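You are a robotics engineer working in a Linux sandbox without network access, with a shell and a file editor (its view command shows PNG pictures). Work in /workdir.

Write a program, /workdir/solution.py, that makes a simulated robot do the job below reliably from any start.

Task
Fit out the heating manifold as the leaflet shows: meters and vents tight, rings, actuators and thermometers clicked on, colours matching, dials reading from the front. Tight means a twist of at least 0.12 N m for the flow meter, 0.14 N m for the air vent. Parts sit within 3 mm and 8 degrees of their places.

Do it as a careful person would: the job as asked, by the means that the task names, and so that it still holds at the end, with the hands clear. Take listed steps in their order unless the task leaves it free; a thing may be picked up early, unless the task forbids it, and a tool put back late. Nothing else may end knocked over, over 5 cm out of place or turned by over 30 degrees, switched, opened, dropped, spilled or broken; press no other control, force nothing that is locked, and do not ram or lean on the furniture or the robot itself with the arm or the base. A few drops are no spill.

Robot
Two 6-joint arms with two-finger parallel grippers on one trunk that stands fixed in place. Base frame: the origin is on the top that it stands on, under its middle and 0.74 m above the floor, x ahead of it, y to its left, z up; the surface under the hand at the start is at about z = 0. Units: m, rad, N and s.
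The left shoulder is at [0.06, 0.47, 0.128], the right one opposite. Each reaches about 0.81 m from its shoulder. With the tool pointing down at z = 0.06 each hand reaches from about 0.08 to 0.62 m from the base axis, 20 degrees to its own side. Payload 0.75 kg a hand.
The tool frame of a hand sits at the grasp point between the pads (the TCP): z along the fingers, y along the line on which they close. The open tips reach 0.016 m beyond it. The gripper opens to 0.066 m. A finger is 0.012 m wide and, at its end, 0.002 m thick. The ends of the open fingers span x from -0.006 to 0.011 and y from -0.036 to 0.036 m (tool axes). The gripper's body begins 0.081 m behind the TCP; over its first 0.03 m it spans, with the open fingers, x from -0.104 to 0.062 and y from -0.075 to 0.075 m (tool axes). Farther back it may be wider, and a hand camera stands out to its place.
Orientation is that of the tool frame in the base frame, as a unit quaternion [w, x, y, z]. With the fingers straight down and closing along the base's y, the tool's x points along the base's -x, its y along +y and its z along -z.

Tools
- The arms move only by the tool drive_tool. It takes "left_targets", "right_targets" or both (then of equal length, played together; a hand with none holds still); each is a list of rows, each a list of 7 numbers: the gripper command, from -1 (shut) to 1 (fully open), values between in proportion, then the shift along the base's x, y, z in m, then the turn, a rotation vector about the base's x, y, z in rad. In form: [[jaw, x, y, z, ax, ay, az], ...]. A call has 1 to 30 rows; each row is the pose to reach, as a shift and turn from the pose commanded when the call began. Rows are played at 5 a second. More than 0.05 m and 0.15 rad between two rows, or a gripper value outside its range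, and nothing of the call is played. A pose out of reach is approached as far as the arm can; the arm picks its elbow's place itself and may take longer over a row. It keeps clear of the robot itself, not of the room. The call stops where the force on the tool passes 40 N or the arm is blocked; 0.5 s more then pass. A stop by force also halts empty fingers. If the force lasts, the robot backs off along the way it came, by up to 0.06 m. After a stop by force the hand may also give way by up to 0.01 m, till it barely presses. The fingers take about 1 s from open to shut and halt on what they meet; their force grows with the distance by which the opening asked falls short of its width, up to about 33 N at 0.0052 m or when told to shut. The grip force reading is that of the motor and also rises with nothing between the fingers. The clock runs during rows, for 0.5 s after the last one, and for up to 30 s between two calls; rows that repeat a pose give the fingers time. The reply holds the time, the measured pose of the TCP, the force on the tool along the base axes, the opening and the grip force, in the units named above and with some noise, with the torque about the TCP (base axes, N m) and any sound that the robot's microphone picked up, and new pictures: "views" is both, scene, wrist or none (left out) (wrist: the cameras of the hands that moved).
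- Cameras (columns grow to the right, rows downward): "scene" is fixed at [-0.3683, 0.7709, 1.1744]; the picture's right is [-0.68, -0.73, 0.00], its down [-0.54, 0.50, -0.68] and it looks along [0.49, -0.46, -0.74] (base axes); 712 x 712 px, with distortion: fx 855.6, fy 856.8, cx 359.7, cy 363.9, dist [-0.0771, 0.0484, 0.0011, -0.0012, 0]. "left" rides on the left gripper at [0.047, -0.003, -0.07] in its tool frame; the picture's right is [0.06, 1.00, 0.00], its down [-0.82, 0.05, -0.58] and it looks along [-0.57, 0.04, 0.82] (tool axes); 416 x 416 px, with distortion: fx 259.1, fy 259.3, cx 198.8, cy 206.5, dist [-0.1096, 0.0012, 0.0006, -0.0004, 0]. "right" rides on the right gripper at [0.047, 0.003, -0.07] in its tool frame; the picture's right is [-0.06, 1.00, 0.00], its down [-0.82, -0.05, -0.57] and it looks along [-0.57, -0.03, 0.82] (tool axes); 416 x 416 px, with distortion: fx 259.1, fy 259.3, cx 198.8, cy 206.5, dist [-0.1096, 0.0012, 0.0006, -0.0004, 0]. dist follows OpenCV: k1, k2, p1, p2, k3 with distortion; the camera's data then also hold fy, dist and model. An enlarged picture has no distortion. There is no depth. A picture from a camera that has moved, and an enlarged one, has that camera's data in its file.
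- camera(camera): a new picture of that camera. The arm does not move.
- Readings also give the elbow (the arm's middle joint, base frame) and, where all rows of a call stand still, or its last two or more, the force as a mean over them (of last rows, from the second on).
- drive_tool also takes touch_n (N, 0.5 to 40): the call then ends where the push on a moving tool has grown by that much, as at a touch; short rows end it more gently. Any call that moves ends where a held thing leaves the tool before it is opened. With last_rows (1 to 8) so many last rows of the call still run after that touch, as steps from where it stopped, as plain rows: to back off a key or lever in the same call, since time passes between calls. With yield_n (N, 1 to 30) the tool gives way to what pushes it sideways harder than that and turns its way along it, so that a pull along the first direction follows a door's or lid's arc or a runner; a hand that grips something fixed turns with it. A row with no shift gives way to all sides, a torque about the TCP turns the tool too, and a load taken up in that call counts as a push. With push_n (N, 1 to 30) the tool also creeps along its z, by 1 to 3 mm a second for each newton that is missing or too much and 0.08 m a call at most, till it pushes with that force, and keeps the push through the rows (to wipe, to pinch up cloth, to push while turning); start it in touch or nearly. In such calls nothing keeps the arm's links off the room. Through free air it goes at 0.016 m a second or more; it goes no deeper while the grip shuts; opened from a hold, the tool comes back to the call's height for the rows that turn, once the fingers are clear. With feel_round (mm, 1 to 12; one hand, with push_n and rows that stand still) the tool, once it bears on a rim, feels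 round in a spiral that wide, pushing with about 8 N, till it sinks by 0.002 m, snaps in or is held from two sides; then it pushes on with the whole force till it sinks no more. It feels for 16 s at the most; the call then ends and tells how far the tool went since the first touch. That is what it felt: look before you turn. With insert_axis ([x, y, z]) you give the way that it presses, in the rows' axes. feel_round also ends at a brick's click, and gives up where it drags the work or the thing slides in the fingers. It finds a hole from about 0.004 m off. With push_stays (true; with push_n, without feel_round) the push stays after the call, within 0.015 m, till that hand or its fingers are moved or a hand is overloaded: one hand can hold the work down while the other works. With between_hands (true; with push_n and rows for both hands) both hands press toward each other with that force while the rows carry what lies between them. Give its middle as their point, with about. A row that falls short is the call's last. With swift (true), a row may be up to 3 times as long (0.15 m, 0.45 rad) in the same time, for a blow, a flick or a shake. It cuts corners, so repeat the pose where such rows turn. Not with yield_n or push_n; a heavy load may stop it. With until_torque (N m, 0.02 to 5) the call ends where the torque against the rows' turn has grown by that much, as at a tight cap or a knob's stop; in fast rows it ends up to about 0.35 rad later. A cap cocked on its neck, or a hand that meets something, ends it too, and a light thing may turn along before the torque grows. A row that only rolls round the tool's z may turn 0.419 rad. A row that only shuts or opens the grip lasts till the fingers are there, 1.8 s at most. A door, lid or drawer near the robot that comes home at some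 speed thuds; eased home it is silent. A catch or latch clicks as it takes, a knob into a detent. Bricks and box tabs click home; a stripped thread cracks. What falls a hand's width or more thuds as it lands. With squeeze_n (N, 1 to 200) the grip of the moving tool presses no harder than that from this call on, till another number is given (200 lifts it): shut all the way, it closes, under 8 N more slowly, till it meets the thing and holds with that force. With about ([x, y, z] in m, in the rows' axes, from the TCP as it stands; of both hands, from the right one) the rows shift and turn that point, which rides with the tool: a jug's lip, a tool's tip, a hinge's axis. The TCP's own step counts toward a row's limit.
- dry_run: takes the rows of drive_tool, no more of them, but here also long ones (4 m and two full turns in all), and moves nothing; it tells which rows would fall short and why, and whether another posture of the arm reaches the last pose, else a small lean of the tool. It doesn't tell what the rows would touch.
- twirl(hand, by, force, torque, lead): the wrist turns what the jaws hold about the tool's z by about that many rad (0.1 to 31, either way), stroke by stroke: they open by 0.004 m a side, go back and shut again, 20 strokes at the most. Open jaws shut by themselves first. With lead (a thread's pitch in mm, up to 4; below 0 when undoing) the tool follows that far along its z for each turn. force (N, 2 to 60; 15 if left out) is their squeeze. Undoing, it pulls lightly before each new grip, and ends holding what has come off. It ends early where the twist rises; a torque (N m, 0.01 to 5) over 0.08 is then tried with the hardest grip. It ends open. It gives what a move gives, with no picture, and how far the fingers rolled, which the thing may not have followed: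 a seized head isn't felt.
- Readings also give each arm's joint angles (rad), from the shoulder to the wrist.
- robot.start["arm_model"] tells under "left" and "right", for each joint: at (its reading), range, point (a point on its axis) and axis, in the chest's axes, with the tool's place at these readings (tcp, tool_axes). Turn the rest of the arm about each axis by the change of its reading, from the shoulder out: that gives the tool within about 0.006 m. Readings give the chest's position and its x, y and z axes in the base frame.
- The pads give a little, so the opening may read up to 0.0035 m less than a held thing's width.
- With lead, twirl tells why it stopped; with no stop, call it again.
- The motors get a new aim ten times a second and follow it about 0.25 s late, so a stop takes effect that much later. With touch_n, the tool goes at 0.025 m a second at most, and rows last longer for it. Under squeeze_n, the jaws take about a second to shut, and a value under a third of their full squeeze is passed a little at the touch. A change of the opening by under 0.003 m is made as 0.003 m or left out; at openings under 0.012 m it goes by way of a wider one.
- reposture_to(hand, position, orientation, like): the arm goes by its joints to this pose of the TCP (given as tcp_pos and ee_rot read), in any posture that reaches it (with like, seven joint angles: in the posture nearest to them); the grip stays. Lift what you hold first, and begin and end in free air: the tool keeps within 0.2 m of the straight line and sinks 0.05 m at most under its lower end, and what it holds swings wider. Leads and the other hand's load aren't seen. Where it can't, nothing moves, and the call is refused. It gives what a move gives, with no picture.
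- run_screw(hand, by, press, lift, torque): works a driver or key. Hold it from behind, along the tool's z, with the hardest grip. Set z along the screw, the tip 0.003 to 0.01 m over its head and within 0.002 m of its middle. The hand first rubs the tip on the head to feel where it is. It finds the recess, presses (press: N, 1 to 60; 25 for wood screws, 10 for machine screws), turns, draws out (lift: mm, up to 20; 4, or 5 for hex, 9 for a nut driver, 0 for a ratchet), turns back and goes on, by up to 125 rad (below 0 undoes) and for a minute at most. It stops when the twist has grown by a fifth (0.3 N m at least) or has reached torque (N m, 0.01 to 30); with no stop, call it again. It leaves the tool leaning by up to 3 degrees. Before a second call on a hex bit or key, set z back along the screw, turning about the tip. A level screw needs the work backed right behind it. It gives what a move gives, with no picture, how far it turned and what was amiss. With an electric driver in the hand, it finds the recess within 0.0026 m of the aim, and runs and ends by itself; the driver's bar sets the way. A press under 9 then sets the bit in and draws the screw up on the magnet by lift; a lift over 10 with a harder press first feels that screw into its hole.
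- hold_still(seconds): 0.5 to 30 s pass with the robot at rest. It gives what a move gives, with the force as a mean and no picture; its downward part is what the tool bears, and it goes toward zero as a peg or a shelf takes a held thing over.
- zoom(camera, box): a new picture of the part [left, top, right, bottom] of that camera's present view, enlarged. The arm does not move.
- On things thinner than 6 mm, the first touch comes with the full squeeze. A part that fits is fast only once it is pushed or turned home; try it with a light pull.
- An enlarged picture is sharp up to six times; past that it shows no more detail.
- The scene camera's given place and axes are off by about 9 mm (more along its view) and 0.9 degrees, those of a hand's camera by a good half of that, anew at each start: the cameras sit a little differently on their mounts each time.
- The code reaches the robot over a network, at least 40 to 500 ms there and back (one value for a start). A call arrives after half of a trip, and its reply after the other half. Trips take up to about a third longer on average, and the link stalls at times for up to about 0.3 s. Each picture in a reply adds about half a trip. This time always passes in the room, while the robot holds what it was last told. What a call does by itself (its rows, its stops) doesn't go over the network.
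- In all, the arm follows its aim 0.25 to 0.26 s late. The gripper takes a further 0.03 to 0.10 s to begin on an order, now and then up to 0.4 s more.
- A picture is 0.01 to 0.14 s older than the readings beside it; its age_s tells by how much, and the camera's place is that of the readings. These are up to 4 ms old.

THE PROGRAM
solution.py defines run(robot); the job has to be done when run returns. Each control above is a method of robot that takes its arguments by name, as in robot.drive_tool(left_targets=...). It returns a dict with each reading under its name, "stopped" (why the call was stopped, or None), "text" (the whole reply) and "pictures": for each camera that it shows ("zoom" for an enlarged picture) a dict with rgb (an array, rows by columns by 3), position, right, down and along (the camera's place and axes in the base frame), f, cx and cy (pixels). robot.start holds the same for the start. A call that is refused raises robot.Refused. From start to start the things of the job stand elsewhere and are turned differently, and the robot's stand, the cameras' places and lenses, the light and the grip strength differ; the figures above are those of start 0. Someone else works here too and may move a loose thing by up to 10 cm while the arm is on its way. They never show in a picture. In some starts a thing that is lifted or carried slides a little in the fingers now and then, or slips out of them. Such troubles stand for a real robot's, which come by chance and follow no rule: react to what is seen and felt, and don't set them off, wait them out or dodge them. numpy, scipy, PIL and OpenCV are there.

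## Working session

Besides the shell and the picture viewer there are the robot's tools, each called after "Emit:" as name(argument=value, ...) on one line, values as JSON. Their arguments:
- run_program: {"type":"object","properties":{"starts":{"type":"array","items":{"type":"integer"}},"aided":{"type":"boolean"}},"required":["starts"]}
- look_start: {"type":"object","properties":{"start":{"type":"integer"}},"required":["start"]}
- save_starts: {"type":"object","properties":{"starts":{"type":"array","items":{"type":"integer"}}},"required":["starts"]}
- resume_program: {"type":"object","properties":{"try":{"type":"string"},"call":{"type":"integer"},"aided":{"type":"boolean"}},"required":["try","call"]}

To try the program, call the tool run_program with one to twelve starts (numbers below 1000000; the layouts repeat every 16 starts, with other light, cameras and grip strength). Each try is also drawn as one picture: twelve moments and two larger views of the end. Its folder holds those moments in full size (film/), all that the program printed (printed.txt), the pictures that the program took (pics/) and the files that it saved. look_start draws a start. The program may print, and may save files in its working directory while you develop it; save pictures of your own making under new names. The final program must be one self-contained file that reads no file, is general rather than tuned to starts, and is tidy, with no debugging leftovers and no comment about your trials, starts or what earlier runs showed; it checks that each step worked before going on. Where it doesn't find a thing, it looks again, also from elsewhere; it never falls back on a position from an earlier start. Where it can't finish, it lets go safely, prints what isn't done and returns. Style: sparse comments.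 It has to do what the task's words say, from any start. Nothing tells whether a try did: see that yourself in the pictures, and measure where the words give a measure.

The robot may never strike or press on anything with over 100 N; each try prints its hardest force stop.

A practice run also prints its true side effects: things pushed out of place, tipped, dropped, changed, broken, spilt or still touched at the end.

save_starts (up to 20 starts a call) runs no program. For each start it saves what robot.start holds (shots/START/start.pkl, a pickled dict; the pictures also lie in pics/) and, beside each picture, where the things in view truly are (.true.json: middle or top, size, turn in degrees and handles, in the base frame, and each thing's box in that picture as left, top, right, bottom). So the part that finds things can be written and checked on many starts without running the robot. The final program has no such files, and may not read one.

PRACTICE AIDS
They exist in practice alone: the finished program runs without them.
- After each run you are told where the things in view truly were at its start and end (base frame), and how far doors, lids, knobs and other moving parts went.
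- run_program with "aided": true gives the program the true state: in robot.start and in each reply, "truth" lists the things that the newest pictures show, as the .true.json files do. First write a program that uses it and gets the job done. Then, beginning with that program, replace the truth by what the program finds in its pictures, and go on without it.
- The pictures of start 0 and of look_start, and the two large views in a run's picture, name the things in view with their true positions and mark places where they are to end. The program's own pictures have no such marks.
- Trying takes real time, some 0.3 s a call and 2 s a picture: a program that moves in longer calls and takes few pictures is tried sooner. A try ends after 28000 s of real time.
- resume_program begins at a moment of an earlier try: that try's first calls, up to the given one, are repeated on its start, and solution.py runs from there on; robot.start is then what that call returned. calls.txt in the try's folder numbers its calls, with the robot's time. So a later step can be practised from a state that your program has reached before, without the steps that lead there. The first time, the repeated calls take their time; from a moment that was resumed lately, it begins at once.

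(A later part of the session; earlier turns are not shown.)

```bash
cd /workdir && ls . src dev runs && wc -l src/*.py && cat src/a_geom.py
```

```text
.:
dev
pics
runs
shots
solution.py
src
start0
v

dev:
ba0.pkl
cam0.py
camposes13.pkl
camposes15.pkl
camposes8.pkl
common.py
devutil.py
engine0.py
fitgen.py
fitman.py
fitman2.py
hdr0.py
man1.py
manposes.pkl
manq.pkl
sheet.py
t1.py
t10.py
t2.py
t3.py
t4.py
t5.py
t6.py
t7.py
t8.py
t9.py

runs:
002_start13
003_start13
004_start13
005_start13
005_start15
005_start8

src:
a_geom.py
b_fit.py
c_models.py
d_arm.py
  231 src/a_geom.py
  189 src/b_fit.py
   46 src/c_models.py
  286 src/d_arm.py
  752 total
import numpy as np
import cv2
from scipy import ndimage
from scipy.spatial import ConvexHull
from scipy.spatial.transform import Rotation

MM = 0.001
EX, EY, EZ = np.eye(3)
DOWN = np.diag([-1.0, 1.0, -1.0])


# ---------------------------------------------------------------- geometry

def rot(v):
    return cv2.Rodrigues(np.array(v, float))[0]


def rotvec(R):
    return Rotation.from_matrix(R).as_rotvec()


def norm(v):
    return float(np.linalg.norm(v))


def unit(v):
    return np.asarray(v, float) / max(norm(v), 1e-12)


def wrap(a):
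    return (a + np.pi) % (2 * np.pi) - np.pi


def swing(a, b):
    """The smallest rotation vector that turns direction a into b."""
    axis = np.cross(a, b)
    return unit(axis) * np.arctan2(norm(axis), np.dot(a, b))


class Pose:
    def __init__(self, p=(0, 0, 0), R=None):
        self.p = np.array(p, float)
        self.R = np.eye(3) if R is None else np.array(R, float)

    def __mul__(self, other):
        return Pose(self(other.p), self.R @ other.R)

    def __call__(self, points):
        return np.asarray(points, float) @ self.R.T + self.p

    def inv(self):
        return Pose(-self.p @ self.R, self.R.T)

    def moved(self, shift, turn=(0, 0, 0)):
        return Pose(self.p + shift, rot(turn) @ self.R)

    def minus(self, other):
        return np.r_[self.p - other.p, rotvec(self.R @ other.R.T)]

    @property
    def axis(self):
        return self.R[:, 2]

    @property
    def yaw(self):
        return float(np.arctan2(self.R[1, 0], self.R[0, 0]))


class View:
    """A picture with its lens and the pose of its camera."""

    def __init__(self, picture):
        u, _, v = np.linalg.svd(np.array([picture[k] for k in ("right", "down", "along")], float).T)
        self.given = self.pose = Pose(picture["position"], u @ v)
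        self.f = np.array([picture["f"], picture.get("fy", picture["f"])], float)
        self.c = np.array([picture["cx"], picture["cy"]], float)
        self.dist = np.array(picture.get("dist", [0] * 5), float)
        self.rgb = np.asarray(picture["rgb"])
        self.image = self.rgb.astype(np.float32)
        self.size = np.array(self.rgb.shape[1::-1])
        self.blocked = np.zeros(self.rgb.shape[:2], bool)

    def pixel(self, local):
        depth = np.maximum(local[..., 2], 1e-4)
        x, y = local[..., 0] / depth, local[..., 1] / depth
        r = np.minimum(x * x + y * y, 2.5)
        k1, k2, p1, p2, k3 = self.dist
        g = 1 + r * (k1 + r * (k2 + r * k3))
        return np.stack([x * g + 2 * p1 * x * y + p2 * (r + 2 * x * x),
                         y * g + p1 * (r + 2 * y * y) + 2 * p2 * x * y], -1) * self.f + self.c

    def project(self, points):
        return self.pixel((np.asarray(points, float) - self.pose.p) @ self.pose.R)

    def rays(self, uv):
        uv = np.asarray(uv, float)
        local = np.concatenate([(uv - self.c) / self.f, np.ones(uv.shape[:-1] + (1,))], -1)
        for _ in range(12 if self.dist.any() else 0):
            local[..., :2] += 1.15 * (uv - self.pixel(local)) / self.f
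        return local @ self.pose.R.T / np.linalg.norm(local, axis=-1, keepdims=True)

    def on_level(self, uv, z):
        d = self.rays(uv)
        return self.pose.p + d * ((z - self.pose.p[2]) / np.minimum(d[..., 2], -1e-3))[..., None]

    def inside(self, uv, margin=0):
        return np.all((uv >= margin) & (uv <= self.size - 1 - margin), -1)

    def free(self, uv, margin=2):
        ij = np.clip(np.round(uv).astype(int), 0, self.size - 1)
        return self.inside(uv, margin) & ~self.blocked[ij[..., 1], ij[..., 0]]

    def sample(self, uv, image=None):
        image = self.image if image is None else image
        flat = uv.reshape(-1, 2)
        at = [flat[:, 1], flat[:, 0]]
        planes = [ndimage.map_coordinates(image[..., k], at, order=1, mode="nearest")
                  for k in range(image.shape[2])]
        return np.stack(planes, -1).reshape(uv.shape[:-1] + (-1,))


# ---------------------------------------------------------------- solids

class Lathe:
    """A turned solid; its profile is a chain of (radius, height) in mm."""

    def __init__(self, stuff, profile, at=(0, 0)):
        self.stuff = STUFF.index(stuff)
        self.profile = np.array(profile, float) * MM
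        self.at = np.array([at[0], at[1], 0]) * MM
        low, high = self.profile[:, 1].min(), self.profile[:, 1].max()
        self.middle = self.at + EZ * (low + high) / 2
        self.radius = np.hypot(self.profile[:, 0].max(), (high - low) / 2)

    def cast(self, eye, d):
        o = eye - self.at
        best = np.full(len(d), np.inf)
        dd, od, oo = d[:, 0] ** 2 + d[:, 1] ** 2, d[:, :2] @ o[:2], o[:2] @ o[:2]
        for (r0, z0), (r1, z1) in zip(self.profile, self.profile[1:]):
            if abs(z1 - z0) < 1e-9:
                t = (z0 - o[2]) / d[:, 2]
                rr = oo + t * (2 * od + t * dd)
                best = np.where((t > 0) & (t < best) & ((rr - r0 * r0) * (rr - r1 * r1) <= 0), t, best)
                continue
            k = (r1 - r0) / (z1 - z0)
            r = r0 + k * (o[2] - z0)
            a, b = dd - (k * d[:, 2]) ** 2, od - r * k * d[:, 2]
            root = np.sqrt(b * b - a * (oo - r * r))
            for t in ((-b - root) / a, (-b + root) / a):
                z = o[2] + t * d[:, 2]
                best = np.where((t > 0) & (t < best) & ((z - z0) * (z - z1) <= 0), t, best)
        return best

    def curves(self, eye, spacing):
        for r, z in self.profile:
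            if r > 0:
                a = np.linspace(0, 2 * np.pi, int(2 * np.pi * r / spacing) + 6, endpoint=False)
                c, s = np.cos(a), np.sin(a)
                yield self.at + np.c_[r * c, r * s, z + 0 * a], np.c_[-s, c, 0 * a]
        o = eye - self.at
        for (r0, z0), (r1, z1) in zip(self.profile, self.profile[1:]):
            if abs(z1 - z0) > 1.5 * spacing:
                cos = (r0 + (r1 - r0) / (z1 - z0) * (o[2] - z0)) / max(np.hypot(o[0], o[1]), 1e-9)
                if abs(cos) < 1:
                    for a in np.arctan2(o[1], o[0]) + np.array([-1, 1]) * np.arccos(cos):
                        out = np.array([np.cos(a), np.sin(a), 0])
                        yield segment(self.at + r0 * out + z0 * EZ, self.at + r1 * out + z1 * EZ, spacing)


class Hull:
    """The convex hull of some corners (mm); without edges it only hides other things."""

    def __init__(self, stuff, corners, edges=True):
        self.stuff = STUFF.index(stuff)
        self.corners = np.array(corners, float) * MM
        hull = ConvexHull(self.corners)
        self.planes = np.unique(hull.equations.round(9), axis=0)
        self.edges = sorted({tuple(np.sort(np.delete(hull.simplices[a], k)))
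                             for a, around in enumerate(hull.neighbors) for k, b in enumerate(around)
                             if edges and hull.equations[a, :3] @ hull.equations[b, :3] < 0.9999})
        self.middle = self.corners.mean(0)
        self.radius = np.linalg.norm(self.corners - self.middle, axis=1).max()

    def cast(self, eye, d):
        rate = d @ self.planes[:, :3].T
        t = -(self.planes[:, :3] @ eye + self.planes[:, 3]) / rate
        enter, leave = np.where(rate < 0, t, -np.inf).max(1), np.where(rate > 0, t, np.inf).min(1)
        return np.where((enter <= leave) & (enter > 0), enter, np.inf)

    def curves(self, eye, spacing):
        for a, b in self.edges:
            if norm(self.corners[a] - self.corners[b]) > spacing:
                yield segment(self.corners[a], self.corners[b], spacing)


def segment(a, b, spacing):
    n = int(norm(b - a) / spacing + 0.37) + 1
    return a + np.outer((np.arange(n) + 0.5) / n, b - a), np.tile(unit(b - a), (n, 1))


def prism(stuff, outline, low, high, edges=True, order=(0, 1, 2)):
    corners = np.array([(a, b, z) for a, b in outline for z in (low, high)])
    return Hull(stuff, corners[:, order], edges)


def box(stuff, x0, x1, y0, y1, z0, z1, edges=True):
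    return prism(stuff, [(x0, y0), (x1, y0), (x1, y1), (x0, y1)], z0, z1, edges)


def polygon(radius, sides, at=(0, 0), phase=0.0):
    a = phase + 2 * np.pi * np.arange(sides) / sides
    return np.c_[np.cos(a), np.sin(a)] * radius + at


def cast(bodies, eye, rays):
    """Distance to the first surface along each ray, its stuff and its body (-1: the table)."""
    with np.errstate(all="ignore"):
        depth = np.full(len(rays), 9.0)
        stuff = np.full(len(rays), STUFF.index("wood"))
        owner = np.full(len(rays), -1)
        for index, (solids, pose) in enumerate(bodies):
            o, d = pose.inv()(eye), rays @ pose.R
            for solid in solids:
                to = solid.middle - o
                near = np.flatnonzero((d @ to) ** 2 >= to @ to - solid.radius ** 2)
                if len(near):
                    t = solid.cast(o, d[near])
                    first = t < depth[near]
                    near = near[first]
                    depth[near], stuff[near], owner[near] = t[first], solid.stuff, index
    return depth, stuff, owner
```

```bash
cd /workdir && cat src/b_fit.py src/c_models.py
```

```text
# ---------------------------------------------------------------- fitting solids to pictures

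# Usual colour of each stuff, and the spread of its log brightness, red/green and green/blue.
COLOURS = {
    "wood": ((108, 76, 53), (0.30, 0.05, 0.08)),
    "plate": ((180, 174, 166), (0.28, 0.04, 0.05)),
    "steel": ((125, 115, 105), (0.45, 0.06, 0.10)),
    "brass": ((125, 90, 36), (0.45, 0.08, 0.16)),
    "black": ((25, 23, 22), (0.35, 0.06, 0.08)),
    "red": ((165, 38, 35), (0.30, 0.18, 0.11)),
    "blue": ((55, 95, 160), (0.30, 0.14, 0.12)),
    "yellow": ((200, 172, 55), (0.25, 0.05, 0.25)),
    "green": ((55, 125, 68), (0.30, 0.20, 0.16)),
    "orange": ((205, 110, 48), (0.25, 0.13, 0.22)),
    "purple": ((98, 62, 135), (0.28, 0.12, 0.20)),
    "white": ((180, 172, 165), (0.25, 0.04, 0.06)),
    "grey": ((105, 103, 105), (0.45, 0.06, 0.08)),
    "tray": ((160, 115, 60), (0.25, 0.05, 0.10)),
    "glass": ((130, 112, 100), (0.35, 0.10, 0.14)),
    "dial": ((215, 210, 210), (0.15, 0.04, 0.05)),
}
STUFF = list(COLOURS)


def features(rgb):
    log = np.log(np.asarray(rgb, np.float32) + 10)
    return np.stack([log.mean(-1), log[..., 0] - log[..., 1], log[..., 1] - log[..., 2]], -1)


MEAN = features([colour for colour, _ in COLOURS.values()])
SPREAD = np.array([spread for _, spread in COLOURS.values()])


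class Outline:
    """The points where the chosen bodies show a clean edge between two stuffs."""

    def __init__(self, view, bodies, chosen, step=3.0, gap=2.0, margin=3):
        eye = view.pose.p
        points, tangents, source = [], [], []
        for k in chosen:
            solids, pose = bodies[k]
            local = pose.inv()(eye)
            for solid in solids:
                spacing = step * norm(local - solid.middle) / view.f[0]
                for p, t in solid.curves(local, spacing):
                    points.append(pose(p))
                    tangents.append(t @ pose.R.T)
                    source.append(np.full(len(p), k))
        points, tangents, source = map(np.concatenate, (points, tangents, source))
        uv = view.project(points)
        along = view.project(points + 1e-5 * tangents) - uv
        length = np.linalg.norm(along, axis=1)
        normal = np.c_[along[:, 1], -along[:, 0]] / np.maximum(length, 1e-12)[:, None]
        ahead = (points - eye) @ view.pose.axis > 0.5 * np.linalg.norm(points - eye, axis=1)
        keep = np.flatnonzero(ahead & (length > 1e-9) & (view.free(uv, margin) if margin > 0
                                                         else view.inside(uv, margin)))

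        def both_sides(width):
            probes = np.r_[uv[keep] - width * normal[keep], uv[keep] + width * normal[keep]]
            return [a.reshape(2, -1) for a in cast(bodies, eye, view.rays(probes))]

        depth, stuff, _ = both_sides(0.08)
        miss = np.abs(depth.min(0) - np.linalg.norm(points[keep] - eye, axis=1))
        good = (stuff[0] != stuff[1]) & (miss < 0.002 + 0.01 * depth.min(0))
        keep, stuff = keep[good], stuff[:, good]
        change = MEAN[stuff[1]] - MEAN[stuff[0]]
        weight = change / (SPREAD[stuff[0]] ** 2 + SPREAD[stuff[1]] ** 2)
        contrast = np.sum(weight * change, 1)
        good = (both_sides(gap)[1] == stuff).all(0) & (contrast > 3)
        keep = keep[good]
        self.points, self.normal, self.source = points[keep], normal[keep], source[keep]
        self.stuff = stuff[:, good]
        self.weight = weight[good] / contrast[good, None]

    def __len__(self):
        return len(self.points)

    def measure(self, view, uv, reach):
        """How far along its normal each edge lies in the picture, and how strong it is (1: as expected)."""
        s = np.arange(-int(2 * reach) - 5, int(2 * reach) + 6) / 2
        rgb = view.sample(uv[:, None] + s[None, :, None] * self.normal[:, None])
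        level = ndimage.gaussian_filter1d(np.einsum("nsk,nk->ns", features(rgb), self.weight), 1.0, axis=1)
        rise = level[:, 8:-2] - level[:, 2:-8]
        best = (np.minimum(rise, 0.9) + 0.1 * rise - 0.2 * (s[5:-5] / reach) ** 2).argmax(1)
        row = np.arange(len(best))
        window = rgb[row[:, None], best[:, None] + np.arange(11)]
        before = window[:, :2].mean(1)
        change = window[:, -2:].mean(1) - before
        share = np.einsum("nsk,nk->ns", window - before[:, None], change)
        share = np.clip(share / np.maximum((change ** 2).sum(1), 1)[:, None], 0, 1)
        return s[best + 5] + (0.5 - share[:, 1:-1].mean(1)) * 4.5, rise[row, best]


class Fit:
    """Moves some bodies together, about a pivot, until their outline lies on the picture's edges.

    freedom has one row (shift, turn) for each way in which they may move, one sigma long.
    """

    def __init__(self, view, bodies, chosen, pivot, freedom, step=3.0):
        self.view, self.bodies, self.chosen, self.step = view, bodies, list(chosen), step
        self.pivot, self.freedom = np.array(pivot, float), np.array(freedom, float)
        self.x = np.zeros(len(self.freedom))
        self.covariance = np.eye(len(self.x))
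        self.count, self.share = 0, 0.0

    def motion(self, x=None):
        twist = (self.x if x is None else x) @ self.freedom
        R = rot(twist[3:])
        return Pose(self.pivot + twist[:3] - R @ self.pivot, R)

    def outline(self, step, **options):
        move = self.motion()
        bodies = [(solids, move * pose if k in self.chosen else pose)
                  for k, (solids, pose) in enumerate(self.bodies)]
        edges = Outline(self.view, bodies, self.chosen, step, **options)
        edges.rest = move.inv()(edges.points)
        return edges

    def flow(self, edges):
        uv = self.view.project(self.motion()(edges.rest))
        return uv, np.stack([(self.view.project(self.motion(self.x + 1e-4 * e)(edges.rest)) - uv) / 1e-4
                             for e in np.eye(len(self.x))], -1)

    def search(self, widths=(7, 4), tries=2500):
        """Random search through the freedom, for a start that is many pixels off."""
        rng = np.random.default_rng(0)
        edges = self.outline(self.step * 1.5, margin=-15)
        if len(edges) < 8:
            return self
        some = rng.permutation(len(edges))[:260]
        uv, flow = (a[some] for a in self.flow(edges))
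        normal, weight = edges.normal[some], edges.weight[some].astype(np.float32)
        metric = np.einsum("nik,nil->kl", flow, flow) / len(uv)
        trials = rng.normal(size=(tries, len(self.x))) * 1.3 - self.x
        trials[0] = 0
        size = self.view.size
        for width in widths:
            blurred = features(cv2.GaussianBlur(self.view.image, (0, 0), width / 2.5))
            jitter = np.linalg.cholesky(np.linalg.inv(metric * len(self.x) / width ** 2 + 4 * np.eye(len(self.x))))
            for _ in range(2):
                at = uv + np.einsum("nik,tk->tni", flow, trials)
                rise, seen = 0, True
                for side in (-1, 1):
                    ij = np.round(at + side * 0.55 * width * normal).astype(np.int32)
                    u, v = np.clip(ij[..., 0], 0, size[0] - 1), np.clip(ij[..., 1], 0, size[1] - 1)
                    seen = seen & (u == ij[..., 0]) & (v == ij[..., 1]) & ~self.view.blocked[v, u]
                    rise = rise + side * np.einsum("tnk,nk->tn", blurred[v, u], weight)
                score = np.where(seen, np.clip(rise, -0.6, 0.6), 0.08).mean(1)
                score -= 0.004 * np.sum((trials + self.x) ** 2, 1)
                top = trials[np.argsort(-score)[:20]]
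                children = np.repeat(top, max(tries // 80, 4), 0)
                trials = np.r_[top, children + rng.normal(size=children.shape) @ jitter.T * 0.8]
        self.x = self.x + top[0]
        return self

    def refine(self, reaches=(4, 2.5, 1.5)):
        edges = None
        for reach in reaches:
            if edges is None or drift > 0.7:
                edges, drift = self.outline(self.step), 0.0
            self.count, self.share = 0, 0.0
            if len(edges) < 8:
                return self
            uv, flow = self.flow(edges)
            offset, strength = edges.measure(self.view, uv, reach)
            slope = np.einsum("nik,ni->nk", flow, edges.normal)
            trust = np.clip((strength - 0.15) / 0.25, 0, 1)
            change = np.zeros(len(self.x))
            for k in range(8):
                scale = max(reach * 0.7 ** k, 0.3 * reach, 0.55)
                weight = trust / (1 + ((offset - slope @ change) / scale) ** 2) ** 2 / 0.8 ** 2
                normal = slope.T @ (slope * weight[:, None]) + np.eye(len(self.x))
                change = np.linalg.solve(normal, slope.T @ (weight * offset) - self.x)
            self.x = self.x + change
            drift += np.abs(slope @ change).mean()
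            self.edges, self.covariance = edges, np.linalg.inv(normal)
            self.hits = (strength > 0.22) & (np.abs(offset - slope @ change) < 0.9)
            self.count, self.share = int(self.hits.sum()), float(self.hits.mean())
        return self


def freedom(shift, turn=(0, 0, 0), frame=None):
    """Rows of a Fit's freedom from the sigmas along and about the axes of a frame."""
    frame = np.eye(3) if frame is None else frame
    sigmas = np.r_[np.broadcast_to(shift, 3), np.broadcast_to(turn, 3)]
    return (np.kron(np.eye(2), frame.T) * sigmas[:, None])[sigmas > 0]


# ---------------------------------------------------------------- the things (sizes in mm)

ROW = 42.5
STATIONS = (82.5, 27.5, -27.5, -82.5)
WELL_Y, VENT_Y = 140, -138
ROOMS = ("yellow", "green", "orange", "purple")


def manifold_solids(rooms=ROOMS):
    """Origin on the table between the bars; x towards the supply bar, y towards the ball valves."""
    solids = [box("plate", -97.5, 77.5, -179.8, 210.2, 0, 4)]
    for y, colour in zip(STATIONS, rooms):
        solids += [
            box(colour, -94.3, -76.6, y - 22.9, y + 22.9, 4, 4.2),
            Lathe("brass", [(12.1, 58), (12.1, 69.3), (11.3, 70.1), (0, 70.1)], (ROW, y)),
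            prism("brass", polygon(16.3, 6, (-ROW, y)), 58, 61),
            Lathe("brass", [(12.9, 61), (12.9, 72.3), (11.4, 73.8), (5, 73.8), (5, 78), (1.5, 79),
                            (1.5, 84), (0, 84)], (-ROW, y))]
        solids += [prism("brass", polygon(10.2, 6, (x, y)), 8.5, 25) for x in (-ROW, ROW)]
    for x, colour in ((-ROW, "blue"), (ROW, "red")):
        section = [(x + a * u, 41.5 + b * v) for a in (-1, 1) for b in (-1, 1)
                   for u, v in ((17.5, 14.5), (15.5, 16.5))]
        solids += [
            prism("steel", section, -159, 164, False, (0, 2, 1)),
            Lathe("brass", [(11.4, 58), (11.4, 69.2), (10.6, 70), (0, 70)], (x, VENT_Y)),
            Lathe("brass", [(8.6, 58), (8.6, 81.8), (8, 82.4), (0, 82.4)], (x, WELL_Y)),
            box(colour, x - 19.3, x + 19.3, 181.6, 192.9, 65.5, 70.9),
            prism("brass", polygon(14.2, 6, (x, 42.3)), -167.7, -159, order=(0, 2, 1)),
            prism("brass", polygon(14.6, 8, (x, 42.3)), 164, 204.8, order=(0, 2, 1))]
        solids += [box("black", x - 19.3, x + 19.3, y - 7, y + 7, 4, 25) for y in (-111.2, 113)]
    return solids


def finger_solids(side):
    """One finger in the tool's axes, measured from its tip's inner face."""
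    tip = [(8.7, 0, 16.9), (-1.5, 0, 16.8), (-27.4, 7.15, -55), (18.5, 6.4, -36), (18.9, 24.5, -36),
           (-20.6, 24.5, -36)]
    knuckle = [(x, y, z) for y in (5, 34) for x, z in ((19, -35), (27, -42), (31, -54), (31, -75), (-30, -75),
                                                        (-29, -55))]
    return [Hull("black", np.array(tip) * (1, side, 1)), Hull("black", np.array(knuckle) * (1, side, 1), False)]


FINGERS = {side: finger_solids(side) for side in (-1, 1)}
TIP = 16.5 * MM
```

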